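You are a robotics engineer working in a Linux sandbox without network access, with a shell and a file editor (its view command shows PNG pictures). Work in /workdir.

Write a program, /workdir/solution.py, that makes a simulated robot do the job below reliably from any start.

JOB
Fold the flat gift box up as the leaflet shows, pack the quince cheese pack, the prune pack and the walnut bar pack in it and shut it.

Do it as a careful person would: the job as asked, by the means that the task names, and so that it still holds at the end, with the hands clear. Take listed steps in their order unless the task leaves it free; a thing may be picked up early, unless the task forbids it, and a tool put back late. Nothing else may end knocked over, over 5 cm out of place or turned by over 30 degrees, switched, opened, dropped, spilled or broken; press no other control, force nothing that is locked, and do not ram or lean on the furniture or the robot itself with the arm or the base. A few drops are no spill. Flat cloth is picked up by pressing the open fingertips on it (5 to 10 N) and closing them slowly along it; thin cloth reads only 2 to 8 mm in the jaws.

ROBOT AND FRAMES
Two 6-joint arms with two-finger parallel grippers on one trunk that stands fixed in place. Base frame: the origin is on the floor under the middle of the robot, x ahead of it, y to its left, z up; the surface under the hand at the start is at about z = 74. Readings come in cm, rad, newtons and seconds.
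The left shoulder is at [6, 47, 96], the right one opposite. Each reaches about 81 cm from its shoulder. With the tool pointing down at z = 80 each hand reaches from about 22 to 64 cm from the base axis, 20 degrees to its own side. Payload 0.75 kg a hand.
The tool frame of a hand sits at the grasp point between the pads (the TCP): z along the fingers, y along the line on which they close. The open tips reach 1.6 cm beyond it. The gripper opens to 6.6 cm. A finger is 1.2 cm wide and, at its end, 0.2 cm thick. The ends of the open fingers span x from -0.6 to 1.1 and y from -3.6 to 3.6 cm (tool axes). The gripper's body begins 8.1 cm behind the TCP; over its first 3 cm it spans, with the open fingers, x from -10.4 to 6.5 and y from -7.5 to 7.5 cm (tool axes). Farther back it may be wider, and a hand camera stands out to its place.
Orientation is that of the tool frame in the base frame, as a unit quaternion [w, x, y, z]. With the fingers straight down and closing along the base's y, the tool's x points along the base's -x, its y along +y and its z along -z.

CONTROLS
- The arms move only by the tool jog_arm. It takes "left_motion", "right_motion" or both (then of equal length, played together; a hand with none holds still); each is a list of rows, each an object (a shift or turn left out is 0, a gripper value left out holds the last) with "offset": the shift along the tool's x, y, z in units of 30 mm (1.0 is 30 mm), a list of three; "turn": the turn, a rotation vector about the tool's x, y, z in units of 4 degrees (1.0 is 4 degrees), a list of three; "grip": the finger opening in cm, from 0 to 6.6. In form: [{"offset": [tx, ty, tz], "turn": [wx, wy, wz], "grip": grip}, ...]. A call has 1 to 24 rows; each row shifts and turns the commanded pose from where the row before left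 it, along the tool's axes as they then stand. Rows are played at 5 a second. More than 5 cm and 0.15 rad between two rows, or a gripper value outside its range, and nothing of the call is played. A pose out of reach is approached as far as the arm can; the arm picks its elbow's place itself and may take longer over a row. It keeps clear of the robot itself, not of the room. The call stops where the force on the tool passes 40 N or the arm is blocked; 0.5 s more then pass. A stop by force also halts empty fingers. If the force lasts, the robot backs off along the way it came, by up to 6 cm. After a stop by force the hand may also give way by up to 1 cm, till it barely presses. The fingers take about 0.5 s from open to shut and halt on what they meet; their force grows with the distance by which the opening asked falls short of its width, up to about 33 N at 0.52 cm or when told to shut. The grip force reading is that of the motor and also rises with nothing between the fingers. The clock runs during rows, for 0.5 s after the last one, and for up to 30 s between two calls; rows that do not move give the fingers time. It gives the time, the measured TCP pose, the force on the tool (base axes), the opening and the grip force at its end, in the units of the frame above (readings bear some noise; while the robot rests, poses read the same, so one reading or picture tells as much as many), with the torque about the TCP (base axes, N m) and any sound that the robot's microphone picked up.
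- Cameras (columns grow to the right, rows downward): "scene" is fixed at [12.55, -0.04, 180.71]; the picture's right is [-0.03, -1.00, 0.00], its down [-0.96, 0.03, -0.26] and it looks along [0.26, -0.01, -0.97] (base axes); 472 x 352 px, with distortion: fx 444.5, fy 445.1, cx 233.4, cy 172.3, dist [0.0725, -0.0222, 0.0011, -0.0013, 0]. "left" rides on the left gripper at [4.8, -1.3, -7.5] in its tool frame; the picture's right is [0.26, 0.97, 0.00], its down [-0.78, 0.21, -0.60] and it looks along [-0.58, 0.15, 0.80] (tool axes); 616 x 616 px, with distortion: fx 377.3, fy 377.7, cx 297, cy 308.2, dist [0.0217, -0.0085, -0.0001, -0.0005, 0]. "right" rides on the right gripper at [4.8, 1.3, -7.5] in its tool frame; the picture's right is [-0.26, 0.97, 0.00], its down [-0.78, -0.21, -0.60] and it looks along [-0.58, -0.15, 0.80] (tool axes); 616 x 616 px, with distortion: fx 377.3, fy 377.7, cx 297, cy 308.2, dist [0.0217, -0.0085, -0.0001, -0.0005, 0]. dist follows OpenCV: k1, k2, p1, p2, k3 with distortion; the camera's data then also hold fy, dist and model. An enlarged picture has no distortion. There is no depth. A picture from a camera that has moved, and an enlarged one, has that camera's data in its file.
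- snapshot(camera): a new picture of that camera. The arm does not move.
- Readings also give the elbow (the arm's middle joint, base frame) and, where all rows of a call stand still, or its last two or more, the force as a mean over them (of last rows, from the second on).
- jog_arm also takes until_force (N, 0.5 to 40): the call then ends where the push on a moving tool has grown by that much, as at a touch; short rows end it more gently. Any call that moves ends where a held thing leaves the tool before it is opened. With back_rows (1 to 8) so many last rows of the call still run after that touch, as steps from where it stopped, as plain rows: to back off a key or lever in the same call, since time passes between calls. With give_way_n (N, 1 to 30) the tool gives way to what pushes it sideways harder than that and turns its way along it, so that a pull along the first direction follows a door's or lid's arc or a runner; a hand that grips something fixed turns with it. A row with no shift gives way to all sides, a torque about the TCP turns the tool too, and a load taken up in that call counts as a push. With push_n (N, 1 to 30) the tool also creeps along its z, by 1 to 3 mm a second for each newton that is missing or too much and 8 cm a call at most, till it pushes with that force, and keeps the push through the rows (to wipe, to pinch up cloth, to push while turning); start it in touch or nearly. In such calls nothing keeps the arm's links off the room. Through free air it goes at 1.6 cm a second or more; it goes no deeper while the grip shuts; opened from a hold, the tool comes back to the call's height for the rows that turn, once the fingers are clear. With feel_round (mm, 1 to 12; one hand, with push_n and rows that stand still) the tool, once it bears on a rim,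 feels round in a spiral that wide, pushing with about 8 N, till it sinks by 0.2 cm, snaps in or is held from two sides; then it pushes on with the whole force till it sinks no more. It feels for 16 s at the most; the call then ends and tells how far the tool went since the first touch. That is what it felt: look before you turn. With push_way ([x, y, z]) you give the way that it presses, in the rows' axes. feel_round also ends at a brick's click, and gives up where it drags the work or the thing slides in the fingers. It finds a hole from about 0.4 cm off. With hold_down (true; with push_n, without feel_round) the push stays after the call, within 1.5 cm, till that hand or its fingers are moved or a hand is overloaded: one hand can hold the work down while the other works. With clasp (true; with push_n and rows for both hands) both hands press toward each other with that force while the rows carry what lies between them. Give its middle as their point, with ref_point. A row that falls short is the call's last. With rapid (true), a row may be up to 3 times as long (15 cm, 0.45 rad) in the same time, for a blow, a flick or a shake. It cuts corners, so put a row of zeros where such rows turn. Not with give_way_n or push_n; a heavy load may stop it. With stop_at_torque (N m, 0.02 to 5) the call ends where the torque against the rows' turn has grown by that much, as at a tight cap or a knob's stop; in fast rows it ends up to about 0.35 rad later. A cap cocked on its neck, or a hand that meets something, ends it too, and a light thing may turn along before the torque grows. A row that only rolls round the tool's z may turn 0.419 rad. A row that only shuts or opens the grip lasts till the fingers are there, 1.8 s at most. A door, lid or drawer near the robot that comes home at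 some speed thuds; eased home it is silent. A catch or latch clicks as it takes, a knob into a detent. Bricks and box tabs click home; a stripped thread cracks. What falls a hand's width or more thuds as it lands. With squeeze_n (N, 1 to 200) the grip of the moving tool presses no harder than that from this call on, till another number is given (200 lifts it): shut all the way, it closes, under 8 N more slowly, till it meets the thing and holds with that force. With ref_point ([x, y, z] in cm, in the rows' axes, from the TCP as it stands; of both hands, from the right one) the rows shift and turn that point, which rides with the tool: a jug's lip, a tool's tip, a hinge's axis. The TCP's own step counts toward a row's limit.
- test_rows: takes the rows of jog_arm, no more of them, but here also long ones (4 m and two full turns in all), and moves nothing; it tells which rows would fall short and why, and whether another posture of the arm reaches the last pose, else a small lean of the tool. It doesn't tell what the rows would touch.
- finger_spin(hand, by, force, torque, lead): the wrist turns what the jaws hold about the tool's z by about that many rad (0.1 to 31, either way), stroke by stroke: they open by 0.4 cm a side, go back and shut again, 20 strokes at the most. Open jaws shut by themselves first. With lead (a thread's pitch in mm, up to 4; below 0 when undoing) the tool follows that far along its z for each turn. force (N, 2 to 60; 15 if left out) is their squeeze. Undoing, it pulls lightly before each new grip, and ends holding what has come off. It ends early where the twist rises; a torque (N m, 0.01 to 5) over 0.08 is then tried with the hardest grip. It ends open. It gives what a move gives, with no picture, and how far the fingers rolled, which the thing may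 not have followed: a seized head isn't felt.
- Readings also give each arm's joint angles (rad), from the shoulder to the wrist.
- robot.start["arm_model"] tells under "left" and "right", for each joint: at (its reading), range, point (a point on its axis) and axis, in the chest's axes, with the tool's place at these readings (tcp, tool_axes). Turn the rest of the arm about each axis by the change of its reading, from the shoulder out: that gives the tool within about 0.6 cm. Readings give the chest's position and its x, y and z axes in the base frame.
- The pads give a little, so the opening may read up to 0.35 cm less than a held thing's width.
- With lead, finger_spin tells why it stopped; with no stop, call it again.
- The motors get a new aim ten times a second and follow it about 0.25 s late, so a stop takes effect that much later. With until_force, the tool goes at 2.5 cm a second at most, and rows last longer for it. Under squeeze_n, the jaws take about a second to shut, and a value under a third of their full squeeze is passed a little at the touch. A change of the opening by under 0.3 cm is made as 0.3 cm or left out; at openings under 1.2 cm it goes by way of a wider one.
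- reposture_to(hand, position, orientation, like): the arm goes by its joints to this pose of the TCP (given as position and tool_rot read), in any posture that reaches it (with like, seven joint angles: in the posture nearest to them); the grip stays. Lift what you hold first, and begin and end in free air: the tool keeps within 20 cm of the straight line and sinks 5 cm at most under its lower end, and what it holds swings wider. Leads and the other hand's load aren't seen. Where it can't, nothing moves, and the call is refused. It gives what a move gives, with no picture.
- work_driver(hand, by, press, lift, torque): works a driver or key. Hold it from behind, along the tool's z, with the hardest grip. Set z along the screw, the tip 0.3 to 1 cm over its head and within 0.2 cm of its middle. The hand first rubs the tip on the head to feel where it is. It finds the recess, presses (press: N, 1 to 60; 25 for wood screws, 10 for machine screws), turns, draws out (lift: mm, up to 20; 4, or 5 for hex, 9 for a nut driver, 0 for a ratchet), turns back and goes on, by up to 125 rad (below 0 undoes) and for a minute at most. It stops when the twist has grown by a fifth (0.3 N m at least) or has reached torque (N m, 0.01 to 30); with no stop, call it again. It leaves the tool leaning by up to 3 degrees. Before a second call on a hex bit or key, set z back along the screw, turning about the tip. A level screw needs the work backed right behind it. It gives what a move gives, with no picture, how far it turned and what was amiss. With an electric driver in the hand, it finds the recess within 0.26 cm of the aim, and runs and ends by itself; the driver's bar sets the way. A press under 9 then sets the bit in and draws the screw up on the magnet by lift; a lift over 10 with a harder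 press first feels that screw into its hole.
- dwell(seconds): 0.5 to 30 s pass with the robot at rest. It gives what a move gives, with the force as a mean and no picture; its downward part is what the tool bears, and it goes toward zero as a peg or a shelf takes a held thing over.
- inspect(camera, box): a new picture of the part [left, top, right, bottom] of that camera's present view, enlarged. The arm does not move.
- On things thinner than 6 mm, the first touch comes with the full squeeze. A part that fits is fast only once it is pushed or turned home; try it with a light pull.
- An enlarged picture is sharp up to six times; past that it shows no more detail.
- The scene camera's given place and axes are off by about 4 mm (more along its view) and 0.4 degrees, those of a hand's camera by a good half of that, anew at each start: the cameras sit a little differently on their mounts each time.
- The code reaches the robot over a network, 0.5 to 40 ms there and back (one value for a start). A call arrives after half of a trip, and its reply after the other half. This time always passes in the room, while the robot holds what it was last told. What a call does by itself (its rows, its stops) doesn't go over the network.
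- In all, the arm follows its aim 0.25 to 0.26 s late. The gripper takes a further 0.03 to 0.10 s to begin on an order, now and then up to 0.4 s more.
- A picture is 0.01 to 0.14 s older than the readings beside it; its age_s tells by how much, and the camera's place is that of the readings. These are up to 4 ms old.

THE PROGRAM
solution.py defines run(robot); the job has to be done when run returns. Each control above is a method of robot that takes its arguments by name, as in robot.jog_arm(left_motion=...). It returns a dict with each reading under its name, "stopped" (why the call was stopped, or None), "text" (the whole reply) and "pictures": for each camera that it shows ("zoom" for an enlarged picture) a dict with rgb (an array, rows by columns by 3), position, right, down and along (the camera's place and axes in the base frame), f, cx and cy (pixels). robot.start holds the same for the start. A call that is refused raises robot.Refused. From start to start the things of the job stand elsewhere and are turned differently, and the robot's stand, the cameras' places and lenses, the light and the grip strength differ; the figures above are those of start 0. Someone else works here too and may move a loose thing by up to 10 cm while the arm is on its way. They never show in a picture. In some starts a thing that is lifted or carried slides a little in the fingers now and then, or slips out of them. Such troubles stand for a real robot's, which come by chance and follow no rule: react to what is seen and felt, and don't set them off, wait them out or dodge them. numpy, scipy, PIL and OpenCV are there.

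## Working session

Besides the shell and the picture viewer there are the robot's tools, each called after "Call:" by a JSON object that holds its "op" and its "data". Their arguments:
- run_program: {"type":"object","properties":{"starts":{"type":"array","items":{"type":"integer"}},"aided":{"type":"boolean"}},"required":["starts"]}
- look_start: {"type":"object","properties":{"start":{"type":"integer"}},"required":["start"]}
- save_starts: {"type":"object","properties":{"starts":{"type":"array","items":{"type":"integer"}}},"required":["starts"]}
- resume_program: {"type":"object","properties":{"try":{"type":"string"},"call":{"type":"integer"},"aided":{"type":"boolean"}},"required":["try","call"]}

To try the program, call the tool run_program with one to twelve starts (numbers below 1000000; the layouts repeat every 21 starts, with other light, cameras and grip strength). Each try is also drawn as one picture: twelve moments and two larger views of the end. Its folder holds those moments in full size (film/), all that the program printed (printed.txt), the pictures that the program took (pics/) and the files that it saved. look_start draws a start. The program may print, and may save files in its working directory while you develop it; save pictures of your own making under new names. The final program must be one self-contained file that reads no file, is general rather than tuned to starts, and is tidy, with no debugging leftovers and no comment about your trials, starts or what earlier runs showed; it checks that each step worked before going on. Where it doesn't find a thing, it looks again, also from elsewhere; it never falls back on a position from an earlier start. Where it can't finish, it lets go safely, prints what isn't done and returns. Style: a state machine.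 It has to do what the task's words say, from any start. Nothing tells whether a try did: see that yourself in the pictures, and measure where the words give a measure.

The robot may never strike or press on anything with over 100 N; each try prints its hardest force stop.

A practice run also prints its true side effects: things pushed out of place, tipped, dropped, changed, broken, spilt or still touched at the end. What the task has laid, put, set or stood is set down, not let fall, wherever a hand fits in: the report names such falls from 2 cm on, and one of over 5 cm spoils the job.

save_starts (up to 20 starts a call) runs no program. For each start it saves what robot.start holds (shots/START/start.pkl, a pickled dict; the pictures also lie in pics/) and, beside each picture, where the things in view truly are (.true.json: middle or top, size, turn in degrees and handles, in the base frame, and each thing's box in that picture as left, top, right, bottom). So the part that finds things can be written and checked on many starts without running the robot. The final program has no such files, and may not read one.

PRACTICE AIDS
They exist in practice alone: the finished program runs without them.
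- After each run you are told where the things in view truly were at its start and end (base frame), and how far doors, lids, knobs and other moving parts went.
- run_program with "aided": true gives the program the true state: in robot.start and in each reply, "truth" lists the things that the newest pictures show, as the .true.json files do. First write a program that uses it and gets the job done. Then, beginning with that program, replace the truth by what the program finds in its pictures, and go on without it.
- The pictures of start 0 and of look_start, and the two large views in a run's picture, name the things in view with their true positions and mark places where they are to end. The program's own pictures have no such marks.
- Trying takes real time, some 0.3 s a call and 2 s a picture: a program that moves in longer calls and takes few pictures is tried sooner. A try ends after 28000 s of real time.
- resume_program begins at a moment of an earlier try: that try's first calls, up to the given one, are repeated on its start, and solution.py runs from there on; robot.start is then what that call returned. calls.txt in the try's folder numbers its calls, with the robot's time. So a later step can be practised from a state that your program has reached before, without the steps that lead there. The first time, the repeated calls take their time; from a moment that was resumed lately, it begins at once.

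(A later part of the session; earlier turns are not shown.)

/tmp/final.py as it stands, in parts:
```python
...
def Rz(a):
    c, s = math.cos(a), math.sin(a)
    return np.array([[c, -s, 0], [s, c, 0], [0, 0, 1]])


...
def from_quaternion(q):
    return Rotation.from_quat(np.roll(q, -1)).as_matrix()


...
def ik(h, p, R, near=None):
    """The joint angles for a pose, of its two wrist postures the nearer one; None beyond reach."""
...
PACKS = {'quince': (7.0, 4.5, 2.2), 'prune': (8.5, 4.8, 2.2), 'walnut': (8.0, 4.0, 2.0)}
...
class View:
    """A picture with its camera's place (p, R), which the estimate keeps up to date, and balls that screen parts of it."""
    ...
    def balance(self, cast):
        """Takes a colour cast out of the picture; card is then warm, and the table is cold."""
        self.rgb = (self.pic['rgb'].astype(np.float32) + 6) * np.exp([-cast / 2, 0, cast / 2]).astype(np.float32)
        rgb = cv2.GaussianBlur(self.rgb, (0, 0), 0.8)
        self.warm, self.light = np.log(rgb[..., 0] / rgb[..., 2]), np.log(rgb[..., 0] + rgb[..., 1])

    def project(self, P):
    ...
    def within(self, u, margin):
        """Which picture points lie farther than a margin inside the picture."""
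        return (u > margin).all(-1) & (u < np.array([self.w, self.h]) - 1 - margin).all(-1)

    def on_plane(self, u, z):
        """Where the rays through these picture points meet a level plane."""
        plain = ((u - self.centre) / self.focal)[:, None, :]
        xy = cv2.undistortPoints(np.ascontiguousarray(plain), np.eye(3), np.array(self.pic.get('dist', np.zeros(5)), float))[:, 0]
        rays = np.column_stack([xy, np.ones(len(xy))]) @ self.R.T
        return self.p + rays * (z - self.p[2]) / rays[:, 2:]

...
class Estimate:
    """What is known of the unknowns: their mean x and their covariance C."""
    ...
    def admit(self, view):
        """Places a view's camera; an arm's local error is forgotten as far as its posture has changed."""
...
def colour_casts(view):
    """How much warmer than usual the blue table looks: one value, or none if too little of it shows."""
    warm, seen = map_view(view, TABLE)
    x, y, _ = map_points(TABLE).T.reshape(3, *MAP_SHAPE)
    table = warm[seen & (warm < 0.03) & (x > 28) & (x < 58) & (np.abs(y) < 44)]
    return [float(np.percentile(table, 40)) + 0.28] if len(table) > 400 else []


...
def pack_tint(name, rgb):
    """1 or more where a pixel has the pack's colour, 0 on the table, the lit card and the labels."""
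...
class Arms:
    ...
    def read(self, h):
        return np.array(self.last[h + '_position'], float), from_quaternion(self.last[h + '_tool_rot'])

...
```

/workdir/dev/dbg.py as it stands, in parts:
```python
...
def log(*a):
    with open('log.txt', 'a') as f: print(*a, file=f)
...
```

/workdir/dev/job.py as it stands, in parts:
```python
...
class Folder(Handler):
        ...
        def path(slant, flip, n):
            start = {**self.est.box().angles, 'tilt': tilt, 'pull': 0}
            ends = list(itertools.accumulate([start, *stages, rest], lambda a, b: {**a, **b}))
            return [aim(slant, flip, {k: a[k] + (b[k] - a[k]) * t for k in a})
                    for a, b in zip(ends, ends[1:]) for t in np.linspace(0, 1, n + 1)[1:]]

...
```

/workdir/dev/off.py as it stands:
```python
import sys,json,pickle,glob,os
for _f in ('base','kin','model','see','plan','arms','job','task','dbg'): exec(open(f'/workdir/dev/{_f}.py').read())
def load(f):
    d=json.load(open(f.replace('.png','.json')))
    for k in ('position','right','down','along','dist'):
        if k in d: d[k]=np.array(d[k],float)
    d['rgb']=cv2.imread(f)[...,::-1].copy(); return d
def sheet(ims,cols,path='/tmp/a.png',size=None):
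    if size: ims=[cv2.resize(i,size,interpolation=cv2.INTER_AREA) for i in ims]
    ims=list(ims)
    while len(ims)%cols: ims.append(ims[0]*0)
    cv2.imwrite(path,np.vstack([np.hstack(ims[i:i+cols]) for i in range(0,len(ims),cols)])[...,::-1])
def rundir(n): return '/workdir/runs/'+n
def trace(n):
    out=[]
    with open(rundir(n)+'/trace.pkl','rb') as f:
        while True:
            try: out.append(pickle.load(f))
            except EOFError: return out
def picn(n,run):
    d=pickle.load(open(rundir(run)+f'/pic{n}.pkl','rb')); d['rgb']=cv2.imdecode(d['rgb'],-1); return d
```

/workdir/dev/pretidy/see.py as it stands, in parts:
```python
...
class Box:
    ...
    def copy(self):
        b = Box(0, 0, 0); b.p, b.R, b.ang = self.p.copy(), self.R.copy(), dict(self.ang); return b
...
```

View /tmp/a.png

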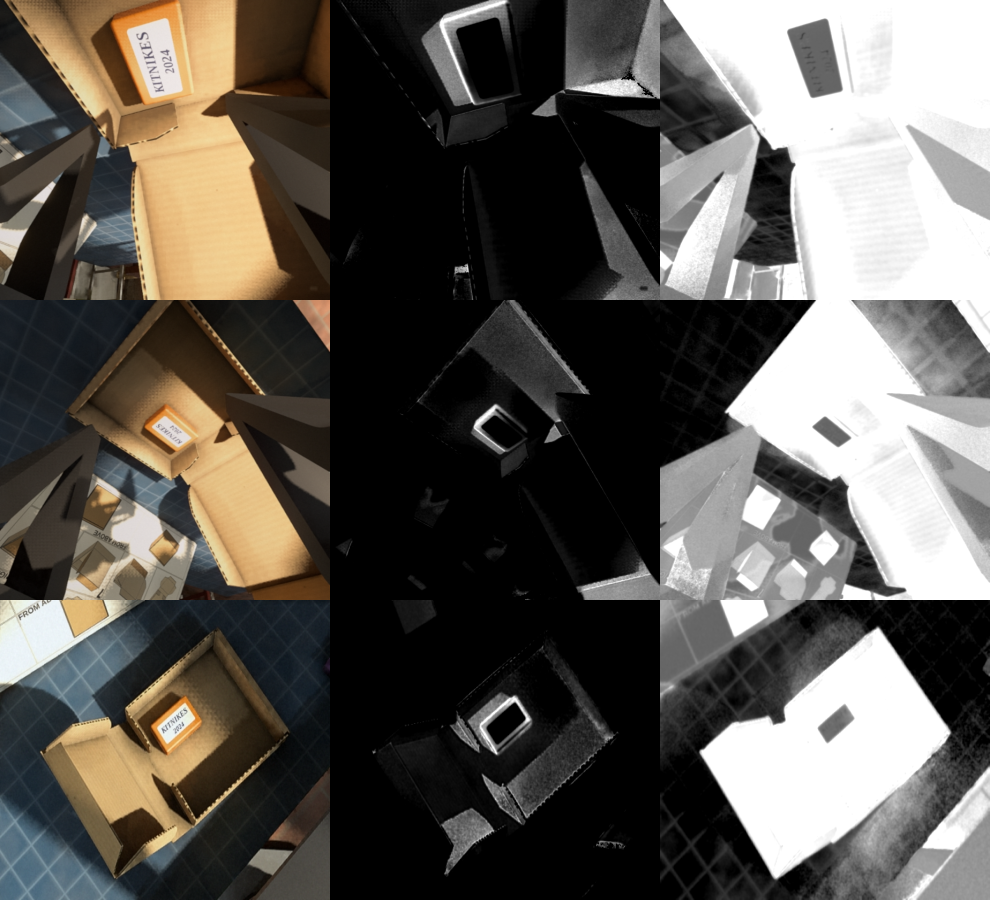

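```bash
cd /workdir/dev; cat > /tmp/ds.py <<'EOF'
exec(open('/workdir/dev/off.py').read())
def sightings(run):
    T=trace(run); casts={c:[] for c in ('scene','left','right')}; truth={}; want={}
    for l in open(rundir(run)+'/log.txt'):
        m=re.match(r'\[(\d+)\] pack (\w+) ',l)
        if m: want[int(m[1])]=m[2]
    for n,t in enumerate(T):
        r=t[2]
        for x in r.get('truth') or []: truth[x['name']]=x
        if t[4] not in ('snapshot','inspect'): continue
        p=picn(n,run); h=p['cam'].split('_')[0]
        if n not in want and len(casts[h])>=3: continue
        E=Estimate(); E.__dict__.update(p['est'])
        if h=='scene': v=View(p,h)
        else:
            tl=(np.array(r[h+'_position']),from_quaternion(r[h+'_tool_rot'])); v=View(p,h,ik(h,*tl,np.delete(r[h+'_joint angles'],2)),tl)
        E.admit(v)
        if len(casts[h])<3: casts[h]+=colour_casts(v)
        if n in want:
            tr=[x for k,x in truth.items() if k.startswith(want[n])][0]
            pic={k:x for k,x in p.items() if k not in('est',)}
            yield dict(run=run,n=n,name=want[n],pic=pic,p=v.p,R=v.R,cast=float(np.median(casts[h] or [0])),true=tr,box=E.x[:3].copy(),cam=p['cam'])
D=[s for run in sorted(os.listdir('/workdir/runs')) if re.match('05[0-5]_',run) and os.path.exists(rundir(run)+'/log.txt') and os.path.exists(rundir(run)+'/pic3.pkl') for s in sightings(run)]
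pickle.dump(D,open('/tmp/packs.pkl','wb')); print(len(D))
EOF
python3 /tmp/ds.py
cat > /tmp/t2.py <<'EOF'
exec(open('/workdir/dev/off.py').read())
D=pickle.load(open('/tmp/packs.pkl','rb')); out={}
for s in D:
    if s['cam']=='scene' or s['true']['tilt']: continue
    v=View(s['pic'],'scene'); v.p,v.R=s['p'],s['R']; v.balance(s['cast']); c=np.array(s['true']['centre']); z=c[2]+PACKS[s['name']][2]/2
    t=pack_tint(s['name'],v.rgb); u=v.project(np.r_[c[:2],z])[0]
    if not v.within(u,5): continue
    cs,hier=cv2.findContours((t>0.45).astype(np.uint8),cv2.RETR_CCOMP,cv2.CHAIN_APPROX_NONE)
    holes=[k for k,h in zip(cs,hier[0]) if h[3]>=0 and cv2.pointPolygonTest(k,tuple(u),False)>0] if cs else []
    if not holes: out.setdefault((s['name'],s['cam'],'none'),[]).append([0]); continue
    P=(v.on_plane(holes[0][:,0].astype(float),z)-c)@Rz(math.radians(s['true']['yaw']))
    out.setdefault((s['name'],s['cam'],'hole'),[]).append([*np.ptp(P,axis=0)[:2],*((P.max(0)+P.min(0))/2)[:2]])
for k in sorted(out): a=np.array(out[k]); print(k,len(a),np.median(a,0).round(2),np.percentile(a,[5,95],axis=0).T.round(2).tolist()[:2])
EOF
python3 /tmp/t2.py
```

```text
Traceback (most recent call last):
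  File "/tmp/ds.py", line 23, in <module>
    D=[s for run in sorted(os.listdir('/workdir/runs')) if re.match('05[0-5]_',run) and os.path.exists(rundir(run)+'/log.txt') and os.path.exists(rundir(run)+'/pic3.pkl') for s in sightings(run)]
                                                                                                                                                                                    ~~~~~~~~~^^^^^
  File "/tmp/ds.py", line 16, in sightings
    tl=(np.array(r[h+'_position']),from_quaternion(r[h+'_tool_rot'])); v=View(p,h,ik(h,*tl,np.delete(r[h+'_joint angles'],2)),tl)
                 ~^^^^^^^^^^^^^^^
KeyError: 'left_position'
Traceback (most recent call last):
  File "/tmp/t2.py", line 2, in <module>
    D=pickle.load(open('/tmp/packs.pkl','rb')); out={}
                  ~~~~^^^^^^^^^^^^^^^^^^^^^^^
FileNotFoundError: [Errno 2] No such file or directory: '/tmp/packs.pkl'
```

```bash
cd /workdir; ls; ls dev; cat dev/off.py; cat /tmp/ds.py; cat /tmp/t2.py
```

```text
__pycache__
dev
pics
runs
shots
solution.py
start0
arms.py
base.py
cmpcalls.py
dbg.py
e1.py
e2.py
e3.py
e4.py
fuzz.py
job.py
kin.py
l
mk
mkfinal
model.py
off.py
old
plan.py
pretidy
replay.py
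s
see.py
task.py
tt
v
x.py
import sys,json,pickle,glob,os
for _f in ('base','kin','model','see','plan','arms','job','task','dbg'): exec(open(f'/workdir/dev/{_f}.py').read())
def load(f):
    d=json.load(open(f.replace('.png','.json')))
    for k in ('position','right','down','along','dist'):
        if k in d: d[k]=np.array(d[k],float)
    d['rgb']=cv2.imread(f)[...,::-1].copy(); return d
def sheet(ims,cols,path='/tmp/a.png',size=None):
    if size: ims=[cv2.resize(i,size,interpolation=cv2.INTER_AREA) for i in ims]
    ims=list(ims)
    while len(ims)%cols: ims.append(ims[0]*0)
    cv2.imwrite(path,np.vstack([np.hstack(ims[i:i+cols]) for i in range(0,len(ims),cols)])[...,::-1])
def rundir(n): return '/workdir/runs/'+n
def trace(n):
    out=[]
    with open(rundir(n)+'/trace.pkl','rb') as f:
        while True:
            try: out.append(pickle.load(f))
            except EOFError: return out
def picn(n,run):
    d=pickle.load(open(rundir(run)+f'/pic{n}.pkl','rb')); d['rgb']=cv2.imdecode(d['rgb'],-1); return d
exec(open('/workdir/dev/off.py').read())
def sightings(run):
    T=trace(run); casts={c:[] for c in ('scene','left','right')}; truth={}; want={}
    for l in open(rundir(run)+'/log.txt'):
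        m=re.match(r'\[(\d+)\] pack (\w+) ',l)
        if m: want[int(m[1])]=m[2]
    for n,t in enumerate(T):
        r=t[2]
        for x in r.get('truth') or []: truth[x['name']]=x
        if t[4] not in ('snapshot','inspect'): continue
        p=picn(n,run); h=p['cam'].split('_')[0]
        if n not in want and len(casts[h])>=3: continue
        E=Estimate(); E.__dict__.update(p['est'])
        if h=='scene': v=View(p,h)
        else:
            tl=(np.array(r[h+'_position']),from_quaternion(r[h+'_tool_rot'])); v=View(p,h,ik(h,*tl,np.delete(r[h+'_joint angles'],2)),tl)
        E.admit(v)
        if len(casts[h])<3: casts[h]+=colour_casts(v)
        if n in want:
            tr=[x for k,x in truth.items() if k.startswith(want[n])][0]
            pic={k:x for k,x in p.items() if k not in('est',)}
            yield dict(run=run,n=n,name=want[n],pic=pic,p=v.p,R=v.R,cast=float(np.median(casts[h] or [0])),true=tr,box=E.x[:3].copy(),cam=p['cam'])
D=[s for run in sorted(os.listdir('/workdir/runs')) if re.match('05[0-5]_',run) and os.path.exists(rundir(run)+'/log.txt') and os.path.exists(rundir(run)+'/pic3.pkl') for s in sightings(run)]
pickle.dump(D,open('/tmp/packs.pkl','wb')); print(len(D))
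exec(open('/workdir/dev/off.py').read())
D=pickle.load(open('/tmp/packs.pkl','rb')); out={}
for s in D:
    if s['cam']=='scene' or s['true']['tilt']: continue
    v=View(s['pic'],'scene'); v.p,v.R=s['p'],s['R']; v.balance(s['cast']); c=np.array(s['true']['centre']); z=c[2]+PACKS[s['name']][2]/2
    t=pack_tint(s['name'],v.rgb); u=v.project(np.r_[c[:2],z])[0]
    if not v.within(u,5): continue
    cs,hier=cv2.findContours((t>0.45).astype(np.uint8),cv2.RETR_CCOMP,cv2.CHAIN_APPROX_NONE)
    holes=[k for k,h in zip(cs,hier[0]) if h[3]>=0 and cv2.pointPolygonTest(k,tuple(u),False)>0] if cs else []
    if not holes: out.setdefault((s['name'],s['cam'],'none'),[]).append([0]); continue
    P=(v.on_plane(holes[0][:,0].astype(float),z)-c)@Rz(math.radians(s['true']['yaw']))
    out.setdefault((s['name'],s['cam'],'hole'),[]).append([*np.ptp(P,axis=0)[:2],*((P.max(0)+P.min(0))/2)[:2]])
for k in sorted(out): a=np.array(out[k]); print(k,len(a),np.median(a,0).round(2),np.percentile(a,[5,95],axis=0).T.round(2).tolist()[:2])
```

```bash
cd /workdir/dev; cat see.py; cat model.py
```

```text
# ---------------------------------------------------------------- fitting the box to pictures

class View:
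    """A picture with its camera's place (p, R), which the estimate keeps up to date, and balls that screen parts of it."""

    def __init__(self, pic, cam, q=None, hand_pose=None):
        self.pic, self.cam, self.q, self.hand_pose = pic, cam, q, hand_pose
        self.p = self.given_p = np.array(pic['position'], float)
        self.R = self.given_R = Rotation.from_matrix(np.column_stack([pic['right'], pic['down'], pic['along']])).as_matrix()
        self.focal, self.centre = np.array([pic['f'], pic.get('fy', pic['f'])]), np.array([pic['cx'], pic['cy']])
        self.h, self.w = pic['rgb'].shape[:2]
        self.screens = np.zeros((0, 4))
        self.balance(0.0)

    def balance(self, cast):
        """Takes a colour cast out of the picture; card is then warm, and the table is cold."""
        self.rgb = (self.pic['rgb'].astype(np.float32) + 6) * np.exp([-cast / 2, 0, cast / 2]).astype(np.float32)
        rgb = cv2.GaussianBlur(self.rgb, (0, 0), 0.8)
        self.warm, self.light = np.log(rgb[..., 0] / rgb[..., 2]), np.log(rgb[..., 0] + rgb[..., 1])

    def project(self, P):
        C = (np.atleast_2d(P) - self.p) @ self.R
        x, y = C[:, :2].T / np.maximum(C[:, 2], 0.5)
        if 'dist' in self.pic:
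            k1, k2, p1, p2, k3 = self.pic['dist']
            r2 = np.minimum(x * x + y * y, 2.0)
            k = 1 + r2 * (k1 + r2 * (k2 + r2 * k3))
            x, y = x * k + 2 * p1 * x * y + p2 * (r2 + 2 * x * x), y * k + p1 * (r2 + 2 * y * y) + 2 * p2 * x * y
        return np.column_stack([x, y]) * self.focal + self.centre

    def within(self, u, margin):
        """Which picture points lie farther than a margin inside the picture."""
        return (u > margin).all(-1) & (u < np.array([self.w, self.h]) - 1 - margin).all(-1)

    def on_plane(self, u, z):
        """Where the rays through these picture points meet a level plane."""
        plain = ((u - self.centre) / self.focal)[:, None, :]
        xy = cv2.undistortPoints(np.ascontiguousarray(plain), np.eye(3), np.array(self.pic.get('dist', np.zeros(5)), float))[:, 0]
        rays = np.column_stack([xy, np.ones(len(xy))]) @ self.R.T
        return self.p + rays * (z - self.p[2]) / rays[:, 2:]

    def flattened(self, P, z):
        """The points of a level plane that these points hide."""
        return self.p + (P - self.p) * (z - self.p[2]) / (P[:, 2:] - self.p[2])

    def screened(self, P):
        d, c = P - self.p, self.screens[:, :3] - self.p
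        far = np.linalg.norm(d, axis=1)[:, None]
        along = d / far @ c.T
        t = np.clip(along, 0, far)
        return ((c * c).sum(1) - 2 * t * along + t * t < self.screens[:, 3] ** 2).any(1)


def sample(image, u):
    u = u.astype(np.float32)
    return cv2.remap(image, u[..., 0], u[..., 1], cv2.INTER_LINEAR, borderMode=cv2.BORDER_REPLICATE)


def ray_hits(Rs, ts, eye, P):
    """For each panel, the fraction of the way from eye to P at which the ray passes through it (inf if it doesn't)."""
    hits = np.full((len(Rs), len(P)), np.inf)
    for j, outline in enumerate(OUTLINES):
        o, d = (eye - ts[j]) @ Rs[j], (P - eye) @ Rs[j]
        s = -o[2] / np.where(np.abs(d[:, 2]) < 1e-9, 1e-9, d[:, 2])
        through = (s > 0) & inside(outline, o[0] + s * d[:, 0], o[1] + s * d[:, 1])
        hits[j, through] = s[through]
    return hits


def visible_rim(box, view):
    """The rim points in sight: panel, place in the blank, picture point, picture normal, and whether card lies behind."""
    (k, points, normals, neighbour), (Rs, ts), eye = RIM, box.frames(), view.p
    out, face = np.einsum('nij,nj->ni', Rs[k, :, :2], normals), Rs[k, :, 2]
    P, along = np.einsum('nij,nj->ni', Rs[k, :, :2], points) + ts[k], np.cross(face, out)
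    aside = np.cross(along, P - eye)
    aside *= (np.sign((aside * out).sum(1)) / np.linalg.norm(aside, axis=1))[:, None]
    local = np.column_stack([points, np.sign((aside * face).sum(1)) * CARD / 2])
    P = P + face * local[:, 2:]

    u = view.project(P)
    n = (view.project(P + along * 0.05) - u)[:, ::-1] * [1, -1]
    n *= (np.sign((n * (view.project(P + aside * 0.05) - u)).sum(1)) / (np.linalg.norm(n, axis=1) + 1e-9))[:, None]

    hits = ray_hits(Rs, ts, eye, P + aside * 0.1)
    hits[k, np.arange(len(k))] = np.inf
    to_card = (hits.min(0) - 1) * np.linalg.norm(P - eye, axis=1)
    backed = np.isfinite([ray_hits(Rs, ts, eye, P + aside * d) for d in (0.2, 0.6)]).any((0, 1))
    bent = np.abs((face * Rs[neighbour, :, 2]).sum(1)) < 0.8
    ok = ((P - eye) @ view.R[:, 2] > 3) & view.within(u, 4) & ~view.screened(P) & (to_card >= -0.25)
    ok &= (neighbour < 0) | (bent & (~backed | (neighbour > k)))
    ok &= ~(backed & (np.abs(to_card) < 0.5) & (neighbour < 0) & (np.abs(face[:, 2]) > 0.95))
    return k[ok], local[ok], u[ok], n[ok], backed[ok]


def find_edges(view, u, n, backed, reach):
    """Seeks the card's edge along each normal, by shade where card lies behind, else by colour; gives offsets and weights."""
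    s = np.arange(-reach - 3, reach + 4, 1.0)
    line = u[:, None, :] + n[:, None, :] * s[None, :, None]
    warm, light, s = sample(view.warm, line), sample(view.light, line), s[3:-3]
    before, after = warm[:, :-6], warm[:, 6:]
    drop, step = warm[:, 2:-4] - warm[:, 4:-2], np.abs(light[:, 2:-4] - light[:, 4:-2])
    on_table = (before > 0.1) & (after < -0.1) & (before - after > 0.45)
    on_card = (before > 0.25) & (after > 0.25) & (step > 0.04)
    slope = np.where(backed[:, None], step, drop)
    score = np.where(backed[:, None], np.minimum(step, 0.3) * on_card, drop * on_table)
    score = score * np.exp(-0.5 * (s / (0.8 * reach + 1)) ** 2) * view.within(line[:, 3:-3], 2)
    score[:, 1:-1] *= (slope[:, 1:-1] >= slope[:, :-2]) & (slope[:, 1:-1] >= slope[:, 2:])
    score[:, [0, -1]] = 0
    rows, i = np.arange(len(u)), np.clip(score.argmax(1), 1, score.shape[1] - 2)
    a, b, c = slope[rows, i - 1], slope[rows, i], slope[rows, i + 1]
    offset = s[i] + np.clip(0.5 * (a - c) / np.minimum(a - 2 * b + c, -1e-6), -0.5, 0.5)
    return offset, (score[rows, i] > 0) * np.where(backed, 0.4, 1.0)


# The unknowns: the box's place and folds, the scene camera's error, and for each arm the errors of its joints' readings,
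# of its camera's mount, and what is left over at the posture of its last look.
UNKNOWNS = 59
PLACE, ANGLES, SCENE = slice(0, 3), slice(3, 17), slice(17, 23)
OFFSET = {'left': slice(23, 29), 'right': slice(41, 47)}
MOUNT = {'left': slice(29, 35), 'right': slice(47, 53)}
LOCAL = {'left': slice(35, 41), 'right': slice(53, 59)}
LOCAL_SD = np.repeat([0.08, 0.003], 3)


class Estimate:
    """What is known of the unknowns: their mean x and their covariance C."""

    def __init__(self):
        sd = np.zeros(UNKNOWNS)
        sd[PLACE], sd[ANGLES], sd[SCENE] = (3, 3, 0.1), 0.2, (0.4, 0.4, 0.6, 0.007, 0.007, 0.007)
        for h in OFFSET:
            sd[OFFSET[h]] = 0.012, 0.006, 0.008, 0.055, 0.03, 0.06
            sd[MOUNT[h]], sd[LOCAL[h]] = np.repeat([0.2, 0.004], 3), LOCAL_SD
        self.x, self.C, self.tilt, self.seen_at = np.zeros(UNKNOWNS), np.diag(sd ** 2), 0.0, {}

    def box(self, x=None):
        x = self.x if x is None else x
        return Box(*x[PLACE], dict(zip(HINGES, x[ANGLES]), tilt=self.tilt))

    @staticmethod
    def index(name):
        return ANGLES.start + HINGES.index(name)

    def reset(self, i, value, sd):
        self.C[i, :] = self.C[:, i] = 0
        self.x[i], self.C[i, i] = value, sd ** 2

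    def expect(self, sd, **angles):
        for name, angle in angles.items():
            self.reset(self.index(name), angle, sd)

    def loosen(self, cm, degrees):
        """Allows for the box having slid by about this much."""
        self.C[PLACE, PLACE] += np.diag([cm, cm, math.radians(degrees)]) ** 2

    @staticmethod
    def camera(view, x):
        """Where the camera of a view truly is."""
        if view.cam == 'scene':
            return view.given_p + x[SCENE][:3], rotv(x[SCENE][3:]) @ view.given_R
        local, mount, (read_p, read_R) = x[LOCAL[view.cam]], x[MOUNT[view.cam]], view.hand_pose
        p, R = fk(view.cam, view.q + x[OFFSET[view.cam]])
        p, R = p + local[:3], rotv(local[3:]) @ R
        return p + R @ (read_R.T @ (view.given_p - read_p) + mount[:3]), R @ rotv(mount[3:]) @ read_R.T @ view.given_R

    def admit(self, view):
        """Places a view's camera; an arm's local error is forgotten as far as its posture has changed."""
        if view.cam != 'scene':
            moved = (view.q - self.seen_at.get(view.cam, np.inf)) / [0.3, 0.3, 0.5, 0.7, 0.7, 1.0]
            kept, local = math.exp(-np.sum(moved ** 2)), LOCAL[view.cam]
            self.seen_at[view.cam] = view.q
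            self.x[local] *= kept
            self.C[local, :] *= kept
            self.C[:, local] *= kept
            self.C[local, local] += np.diag(LOCAL_SD ** 2) * (1.01 - kept ** 2)
        view.p, view.R = self.camera(view, self.x)
        return view

    def slopes(self, view, x, box, k, P, n):
        """How far each rim point P of panel k moves along its picture normal n for each unknown."""
        u, (Rs, ts) = view.project(P), box.frames()
        g = np.column_stack([((view.project(P + 0.01 * e) - u) * n).sum(1) / 0.01 for e in np.eye(3)])
        J = np.zeros((len(P), UNKNOWNS))
        J[:, PLACE] = np.column_stack([g[:, :2], np.cross(P - box.p, g)[:, 2]])
        for name, R, t in zip(HINGES, Rs[1:], ts[1:]):
            (_, point, axis, _), moved = PANELS[name], np.isin(k, BEYOND[name])
            J[moved, self.index(name)] = np.cross(P[moved] - R @ [*point, 0] - t, g[moved]) @ (R @ [*axis, 0]) * math.pi / 180
        by_camera, h = -np.column_stack([g, np.cross(P - view.p, g)]), view.cam
        for i in np.r_[SCENE] if h == 'scene' else np.r_[OFFSET[h], MOUNT[h], LOCAL[h]]:
            p, R = self.camera(view, x + 1e-4 * (np.arange(UNKNOWNS) == i))
            J[:, i] = by_camera @ np.r_[p - view.p, logR(R @ view.R.T)] / 1e-4
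        return J

    def scan(self, views, x, ranges):
        """The angles of these folds, each within its range, at which most of the rim beyond them lies on edges."""
        beyond = [k for name in ranges for k in BEYOND[name]]

        def score(angles):
            box, total = self.box(x).bent(angles), 0.0
            for view in views:
                k, _, u, n, backed = visible_rim(box, view)
                m = np.isin(k, beyond)
                if m.any():
                    offset, weight = find_edges(view, u[m], n[m], backed[m], 7)
                    total += (weight * np.exp(-(offset / 4.5) ** 2) - 0.15 * (1 - 0.6 * backed[m])).sum()
            return total

        steps = [np.arange(low, high + 1, 3.0 * len(ranges)) for low, high in ranges.values()]
        return max((dict(zip(ranges, angles)) for angles in itertools.product(*steps)), key=score) if ranges else {}

    def matches(self, views, x, reach, skip):
        """For each view, the rim points in sight with the edges found for them."""
        box = self.box(x)
        for view in views:
            view.p, view.R = self.camera(view, x)
            rim = visible_rim(box, view)
            k, local, u, n, backed = (column[~np.isin(rim[0], skip)] for column in rim)
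            if len(k):
                pixels = max(3, reach // 2 if view.cam == 'scene' and 'dist' in view.pic else reach)
                offset, weight = find_edges(view, u, n, backed, pixels)
                yield view, k, local, u + n * offset[:, None], n, weight * (~backed | (reach <= 12)), backed, pixels

    def fit(self, views, reaches, x=None, skip=()):
        """Fits the unknowns to the card's edges; gives mean, covariance, and the share and number of rim points that match."""
        x, prior = (self.x if x is None else x).copy(), np.linalg.inv(self.C)
        for reach in reaches:
            found = list(self.matches(views, x, reach, skip))
            for strictness in (2, 4, 6):
                box, H, pull, good, total = self.box(x), prior.copy(), prior @ (self.x - x), 0, 0
                Rs, ts = box.frames()
                for view, k, local, target, n, weight, backed, pixels in found:
                    view.p, view.R = self.camera(view, x)
                    P = np.einsum('nij,nj->ni', Rs[k], local) + ts[k]
                    miss, J = ((view.project(P) - target) * n).sum(1), self.slopes(view, x, box, k, P, n)
                    trust = weight / (1 + (miss / max(1.0, pixels / strictness)) ** 2) ** 2 / (3 * max(1, pixels / 6)) ** 2
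                    H += J.T @ (J * trust[:, None])
                    pull -= J.T @ (trust * miss)
                    good += (weight * (np.abs(miss) < 1.5)).sum()
                    total += (1 - 0.6 * backed).sum()
                x += np.linalg.solve(H, pull)
        for view in views:
            view.p, view.R = self.camera(view, x)
        C = np.linalg.inv(H)
        return x, (C + C.T) / 2, good / max(total, 1), good


# ---------------------------------------------------------------- finding things on a map of the table

CELL, MAP_LOW, MAP_SHAPE = 0.5, np.array([5.0, -70.0]), (160, 290)
LEAFLET, LEAFLET_LEAN = (42.0, 33.0), 0.33


def map_points(z):
    """The cells of the map as points at this height; rows run along x, columns along y."""
    i, j = np.indices(MAP_SHAPE)
    return np.column_stack([MAP_LOW[0] + CELL * i.ravel(), MAP_LOW[1] + CELL * j.ravel(), np.full(i.size, z)])


def map_view(view, z):
    """The picture's warmth on the map, and which cells are in sight."""
    P = map_points(z)
    u = view.project(P)
    seen = view.within(u, 1) & ~view.screened(P) & ((P - view.p) @ view.R[:, 2] > 3)
    return sample(view.warm, u.reshape(*MAP_SHAPE, 2)), seen.reshape(MAP_SHAPE)


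def colour_casts(view):
    """How much warmer than usual the blue table looks: one value, or none if too little of it shows."""
    warm, seen = map_view(view, TABLE)
    x, y, _ = map_points(TABLE).T.reshape(3, *MAP_SHAPE)
    table = warm[seen & (warm < 0.03) & (x > 28) & (x < 58) & (np.abs(y) < 44)]
    return [float(np.percentile(table, 40)) + 0.28] if len(table) > 400 else []


def find_table(view):
    """The cells of the map that lie on the table, and the x of its near edge."""
    warm, seen = map_view(view, TABLE)
    blue = cv2.morphologyEx(((warm < -0.16) & seen).astype(np.uint8), cv2.MORPH_OPEN, np.ones((3, 3), np.uint8))
    top = cv2.fillConvexPoly(np.zeros_like(blue), cv2.convexHull(cv2.findNonZero(blue)), 1) > 0
    first = blue.argmax(0)[blue.any(0)]
    return top, MAP_LOW[0] + CELL * np.percentile(first, 20)


def find_box(view, box, turns):
    """The place (x, y, yaw) at which the box's outline best parts card from table, and how well it does, up to 1."""
    warm, seen = map_view(view, box.p[2])
    half, kernel, best = 84, np.ones((7, 7), np.uint8), (-1e9, None)
    card = np.pad((((warm > 0.18) * 1.0 - (warm < -0.1)) * seen).astype(np.float32), half)
    for yaw in box.yaw + np.radians(turns):
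        shape = np.zeros((2 * half + 1,) * 2, np.uint8)
        for outline in Box(*box.p[:2], yaw, box.angles).outlines():
            cells = (view.flattened(outline, box.p[2]) - box.p)[:, 1::-1] / CELL + half
            cv2.fillPoly(shape, [np.round(cells * 16).astype(np.int32)], 1, shift=4)
        weights = 0.15 * shape + (shape - cv2.erode(shape, kernel)) - (cv2.dilate(shape, kernel) - shape).astype(float)
        score = cv2.matchTemplate(card, weights.astype(np.float32), cv2.TM_CCORR) / np.abs(weights).sum()
        cell = np.unravel_index(score.argmax(), score.shape)
        best = max(best, (score[cell], (*(MAP_LOW + CELL * np.array(cell)), yaw)))
    return best[::-1]


def stray_card(view, box, table):
    """The area of the table, in square centimetres, that card hides just beyond the outline of a shut box."""
    def shadow(margin):
        corners = box.p + (CUBE * (np.array(SHUT_SIZE) + [2 * margin, 2 * margin, margin])) @ box.R.T
        cells = (view.flattened(corners, box.p[2])[:, :2] - MAP_LOW)[:, ::-1] / CELL
        hull = cv2.convexHull(np.round(cells * 16).astype(np.int32))
        return cv2.fillConvexPoly(np.zeros(MAP_SHAPE, np.uint8), hull, 1, shift=4) > 0

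    warm, seen = map_view(view, box.p[2])
    return ((warm > 0.3) & seen & table & shadow(5.0) & ~shadow(0.7)).sum() * CELL ** 2


def find_leaflet(view):
    """The ends of the leaflet's foot, the right one first, and how well its pale margin stands out, up to 1."""
    logs, half = np.log(cv2.GaussianBlur(view.rgb, (0, 0), 0.6)), LEAFLET[0] / 2
    rim = np.array([(u, 0, 0, 1) for u in np.linspace(1 - half, half - 1, 24)]
                   + [(s * half, v, -s, 0) for s in (1, -1) for v in np.linspace(1.5, 16, 8)])

    def colours(places, inset):
        (x, y, yaw), (u, v) = places.T[:, :, None], (rim[:, :2] + rim[:, 2:] * inset).T
        back, height = v * math.sin(LEAFLET_LEAN), TABLE + v * math.cos(LEAFLET_LEAN)
        P = np.broadcast_arrays(x + back * np.cos(yaw) - u * np.sin(yaw), y + back * np.sin(yaw) + u * np.cos(yaw), height)
        return sample(logs, view.project(np.stack(P, -1).reshape(-1, 3)).reshape(len(places), -1, 2))

    def scores(places, inset):
        paper, beyond = colours(places, inset), colours(places, -inset)
        pale = np.abs(paper[..., 0] - paper[..., 2] - 0.08) < 0.24
        step = np.minimum(paper[..., 0] - beyond[..., 0], 2.5 * (paper[..., 2] - beyond[..., 2]) + 0.1)
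        return (np.clip(step / 0.4, 0, 1) * pale).mean(1)

    grid = np.array(list(itertools.product(np.arange(40, 78, 1.2), np.arange(-24, 37, 2.0), np.radians(range(-36, 37, 4)))))
    near = np.array(list(itertools.product(np.arange(-2, 2.1, 0.4), np.arange(-3, 3.1, 0.6), np.radians(range(-4, 5)))))
    near = near + grid[scores(grid, 1.5).argmax()]
    fine = scores(near, 0.9) + scores(near, 1.5)
    x, y, yaw = near[fine.argmax()]
    return [np.array([x - s * half * math.sin(yaw), y + s * half * math.cos(yaw)]) for s in (-1, 1)], fine.max() / 2


def pack_tint(name, rgb):
    """1 or more where a pixel has the pack's colour, 0 on the table, the lit card and the labels."""
    r, g, b = np.moveaxis(np.log(cv2.GaussianBlur(rgb, (0, 0), 0.6)), -1, 0)
    warm, green = r - b, g - (r + b) / 2
    tints = {'quince': (warm - 0.62) / 0.35 * (green > -0.06),
             'prune': -green / 0.28 * (warm < 0.3),
             'walnut': (green - 0.22 * np.maximum(warm, 0)) / 0.24}
    return np.maximum(tints[name], 0)


def rough_place(name, tint):
    """The place (x, y, yaw) on a map of its tint at which a pack stands out best; None if it stands out nowhere."""
    cells = np.column_stack([*(np.indices((33, 33)).reshape(2, -1) - 16) * CELL, np.zeros(33 * 33)])
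    padded, best = np.pad(tint, 16).astype(np.float32), (0.12, None)
    for yaw in np.radians(range(0, 180, 12)):
        core, body, near, far = (Pack(name, 0, 0, yaw, 0).covers(cells, margin) for margin in (-1.1, 0.1, 1.0, 2.5))
        ring, around = body & ~core, far & ~near
        weights = (ring / ring.sum() - 1.5 * around / around.sum()).reshape(33, 33)
        score = cv2.matchTemplate(padded, weights.astype(np.float32), cv2.TM_CCORR)
        if score.max() > best[0]:
            best = score.max(), (*(MAP_LOW + CELL * np.array(np.unravel_index(score.argmax(), score.shape))), yaw)
    return best[1]


def fit_pack(view, rough, size, points):
    """The pack of this size whose outline fits round these points of a level plane, and the share of it that fits."""
    ways = np.array([[*polar(a), 0] for a in range(0, 360, 12)])

    def misses(v):
        outline = view.flattened(Pack(rough.name, *v[:3], rough.p[2], size).corners(), points[0, 2])
        return np.r_[(points @ ways.T).max(0) - (outline @ ways.T).max(0) - v[3], 2 * (v[3] + 0.1)]

    fit = least_squares(misses, [*rough.p[:2], rough.yaw, -0.1], loss='cauchy', f_scale=0.15)
    return Pack(rough.name, *fit.x[:3], rough.p[2], size), np.mean(np.abs(fit.fun) < 0.3)


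def find_pack(view, name, floor_at, allowed):
    """The pack, lying flat or on its side, that best fits its colour in the allowed part of the map, and how well, up to 1."""
    tint, P = pack_tint(name, view.rgb), map_points(TABLE + 1.8)
    u = view.project(P)
    mapped = sample(tint, u.reshape(*MAP_SHAPE, 2)) * (view.within(u, 1) & allowed(P)).reshape(MAP_SHAPE)
    strongest = np.sort(mapped, None)[-int(5 / CELL ** 2)]
    place = rough_place(name, np.minimum(mapped / max(1, strongest), 1))
    tinted = tint > max(0.45, 0.7 * strongest - 0.4)
    if place is None or not tinted.any():
        return None, 0.0
    rough = Pack(name, *place, floor_at(place[:2]))
    points = view.on_plane(np.argwhere(tinted)[:, ::-1], rough.p[2] + 1.5)
    count, labels = cv2.connectedComponents(tinted.astype(np.uint8))
    sizes = np.bincount(labels[tinted][rough.covers(points, 0.5)], minlength=count)
    points = points[(sizes[labels[tinted]] > 0.1 * sizes.max()) & rough.covers(points, 3.0)]
    if len(points) < 10:
        return None, 0.0
    flat, flat_share = fit_pack(view, rough, rough.size, points)
    upright, upright_share = fit_pack(view, rough, rough.size[[0, 2, 1]], points)
    return (upright, upright_share - 0.15) if upright_share - 0.15 > flat_share else (flat, flat_share)
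# ---------------------------------------------------------------- the box and the packs

def mirrored(outline):
    return [(-x, y) for x, y in reversed(outline)]


def symmetric(half):
    return half + mirrored(half)


CARD, SHUT_SIZE = 0.3, (17.6, 18.6, 5.3)
SIDE_WALL = [(8.65, -8.83), (13.72, -8.83), (13.72, 8.83), (8.65, 8.83)]
FRONT_EAR = [(8.97, -14.72), (12.5, -14.72), (13.5, -12.73), (13.5, -8.83), (8.97, -8.83)]
BACK_EAR = [(8.97, 8.83), (13.5, 8.83), (13.5, 12.55), (12.5, 14.52), (8.97, 14.52)]
INNER_WALL = [(3.0, -19.72), (3.2, -20.04), (6.25, -20.04), (6.45, -19.72), (8.03, -19.72), (8.33, -14.93)]
WING = [(8.25, 14.8), (9.05, 14.97), (9.85, 15.5), (10.65, 16.45), (11.5, 17.8), (12.4, 19.45), (12.4, 28.95), (8.25, 30.55)]
SLOT = [(2.9, -8.22), (6.55, -8.22), (6.55, -8.69), (2.9, -8.69)]

# Each panel's parent, a point of its crease, the crease's axis, and its outline, anticlockwise in the flat blank.
# The blank's x leads away from the robot and its y toward the lid; "fe" and "be" are the front and back ears.
PANELS = {
    'base': (None, None, None, symmetric([(8.65, -9.16), (8.65, 9.16)])),
    'far': ('base', (8.65, 0), (0, -1), SIDE_WALL),
    'near': ('base', (-8.65, 0), (0, 1), mirrored(SIDE_WALL)),
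    'far_fe': ('far', (0, -8.83), (-1, 0), FRONT_EAR),
    'near_fe': ('near', (0, -8.83), (-1, 0), mirrored(FRONT_EAR)),
    'far_be': ('far', (0, 8.83), (1, 0), BACK_EAR),
    'near_be': ('near', (0, 8.83), (1, 0), mirrored(BACK_EAR)),
    'front': ('base', (0, -9.16), (-1, 0), symmetric([(8.72, -14.26), (8.72, -9.16)])),
    'top': ('front', (0, -14.26), (-1, 0), symmetric([(8.35, -14.93), (8.35, -14.26)])),
    'inner': ('top', (0, -14.93), (-1, 0), symmetric(INNER_WALL)),
    'back': ('base', (0, 9.16), (1, 0), symmetric([(8.62, 9.16), (8.62, 14.26)])),
    'lid': ('back', (0, 14.26), (1, 0), symmetric([(8.22, 14.26), (8.22, 31.3)])),
    'far_wing': ('lid', (8.25, 0), (0, -1), WING),
    'near_wing': ('lid', (-8.25, 0), (0, 1), mirrored(WING)),
    'flap': ('lid', (0, 31.3), (1, 0), symmetric([(7.68, 31.3), (6.5, 35.5)])),
}
HINGES = list(PANELS)[1:]
OUTLINES = [outline for *_, outline in PANELS.values()]
FRONT_FOOT = np.array([0, -9.31, -CARD / 2])


def lineage(name):
    """A panel and all those that it hangs on."""
    return [name] + lineage(PANELS[name][0]) if name else []


# The numbers of the panels that each fold moves.
BEYOND = {hinge: [k for k, name in enumerate(PANELS) if hinge in lineage(name)] for hinge in HINGES}


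def panel_frames(angles):
    """Each panel's (R, t) from the flat blank (z = 0 in mid card) to the box's frame; "tilt" tips the box on its front foot."""
    tipped = Rx(math.radians(angles.get('tilt', 0.0)))
    frames = {'base': (tipped, FRONT_FOOT - tipped @ FRONT_FOOT)}
    for name in HINGES:
        parent, point, axis, _ = PANELS[name]
        angle, crease = math.radians(angles.get(name, 0.0)), np.array([*point, 0.0])
        fold = Rx(angle * axis[0]) if axis[0] else Ry(angle * axis[1])
        R, t = frames[parent]
        frames[name] = R @ fold, t + R @ (crease - fold @ crease)
    return frames


def rim_samples(spacing=0.45):
    """Points along the panels' edges: their panel, place and outward normal, and the panel beyond them (-1: none)."""
    rows = []
    for k, loop in [(0, SLOT), (0, mirrored(SLOT)), *enumerate(OUTLINES)]:
        for a, b in zip(np.array(loop), np.roll(loop, -1, 0)):
            length = np.linalg.norm(b - a)
            normal, count = np.array([b[1] - a[1], a[0] - b[0]]) / length, max(1, int(length / spacing))
            if length > 0.6:
                rows += [(k, *(a + (b - a) * (i + 0.5) / count), *normal) for i in range(count)]
    rows = np.array(rows)
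    k, points, normals = rows[:, 0].astype(int), rows[:, 1:3], rows[:, 3:5]
    neighbour = np.full(len(k), -1)
    for j, outline in enumerate(OUTLINES):
        neighbour[inside(outline, *(points + normals * 0.06).T) & (k != j)] = j
    neighbour[(k == 0) & (np.abs(points) < [7, 9]).all(1)] = -1
    return k, points, normals, neighbour


RIM = rim_samples()


class Box:
    """The box at a place on the table, with the angles of its folds in degrees."""

    def __init__(self, x, y, yaw, angles):
        self.p, self.yaw, self.R, self.angles = np.array([x, y, TABLE + CARD / 2]), yaw, Rz(yaw), angles

    def bent(self, folds):
        return Box(*self.p[:2], self.yaw, {**self.angles, **dict(folds)})

    def frames(self):
        """The turns and the shifts that take the panels from the flat blank to the base frame."""
        frames = panel_frames(self.angles).values()
        return np.array([self.R @ R for R, _ in frames]), np.array([self.p + self.R @ t for _, t in frames])

    def outlines(self):
        return [t + np.array(outline) @ R[:, :2].T for R, t, outline in zip(*self.frames(), OUTLINES)]

    def point(self, name, x, y):
        R, t = panel_frames(self.angles)[name]
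        return self.p + self.R @ (R @ [x, y, 0] + t)


PACKS = {'quince': (7.0, 4.5, 2.2), 'prune': (8.5, 4.8, 2.2), 'walnut': (8.0, 4.0, 2.0)}
CUBE = np.array(list(itertools.product((-0.5, 0.5), (-0.5, 0.5), (0, 1))))


class Pack:
    """A pack whose size is its length, its width and its height as it lies."""

    def __init__(self, name, x, y, yaw, floor, size=None):
        self.name, self.p, self.yaw = name, np.array([x, y, floor], float), yaw
        self.size = np.array(PACKS[name] if size is None else size)

    def corners(self, margin=0.0):
        return self.p + (CUBE * (self.size + [2 * margin, 2 * margin, 0])) @ Rz(self.yaw).T

    def balls(self):
        spots = np.array([[u, v, 0.5] for u in (-0.33, 0, 0.33) for v in (-0.22, 0.22)]) * self.size
        return np.column_stack([self.p + spots @ Rz(self.yaw).T, np.full(6, 2.0)])

    def covers(self, P, margin=0.0):
        return (np.abs((P - self.p) @ Rz(self.yaw))[:, :2] < self.size[:2] / 2 + margin).all(1)

    def claim(self):
        """Points of the pack and of the places where fingers come down beside it."""
        body = np.array([[u, v, 0] for u in np.linspace(-0.5, 0.5, 7) for v in (-0.5, 0, 0.5)]) * self.size
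        fingers = [[u, s * (self.size[1] / 2 + v), 0] for u in (-1.5, 1.5) for v in (1.0, 2.0) for s in (1, -1)]
        return self.p + np.vstack([body, fingers]) @ Rz(self.yaw).T

    def crowds(self, other, margin):
        return self.covers(other.claim(), margin).any() or other.covers(self.claim(), margin).any()
```

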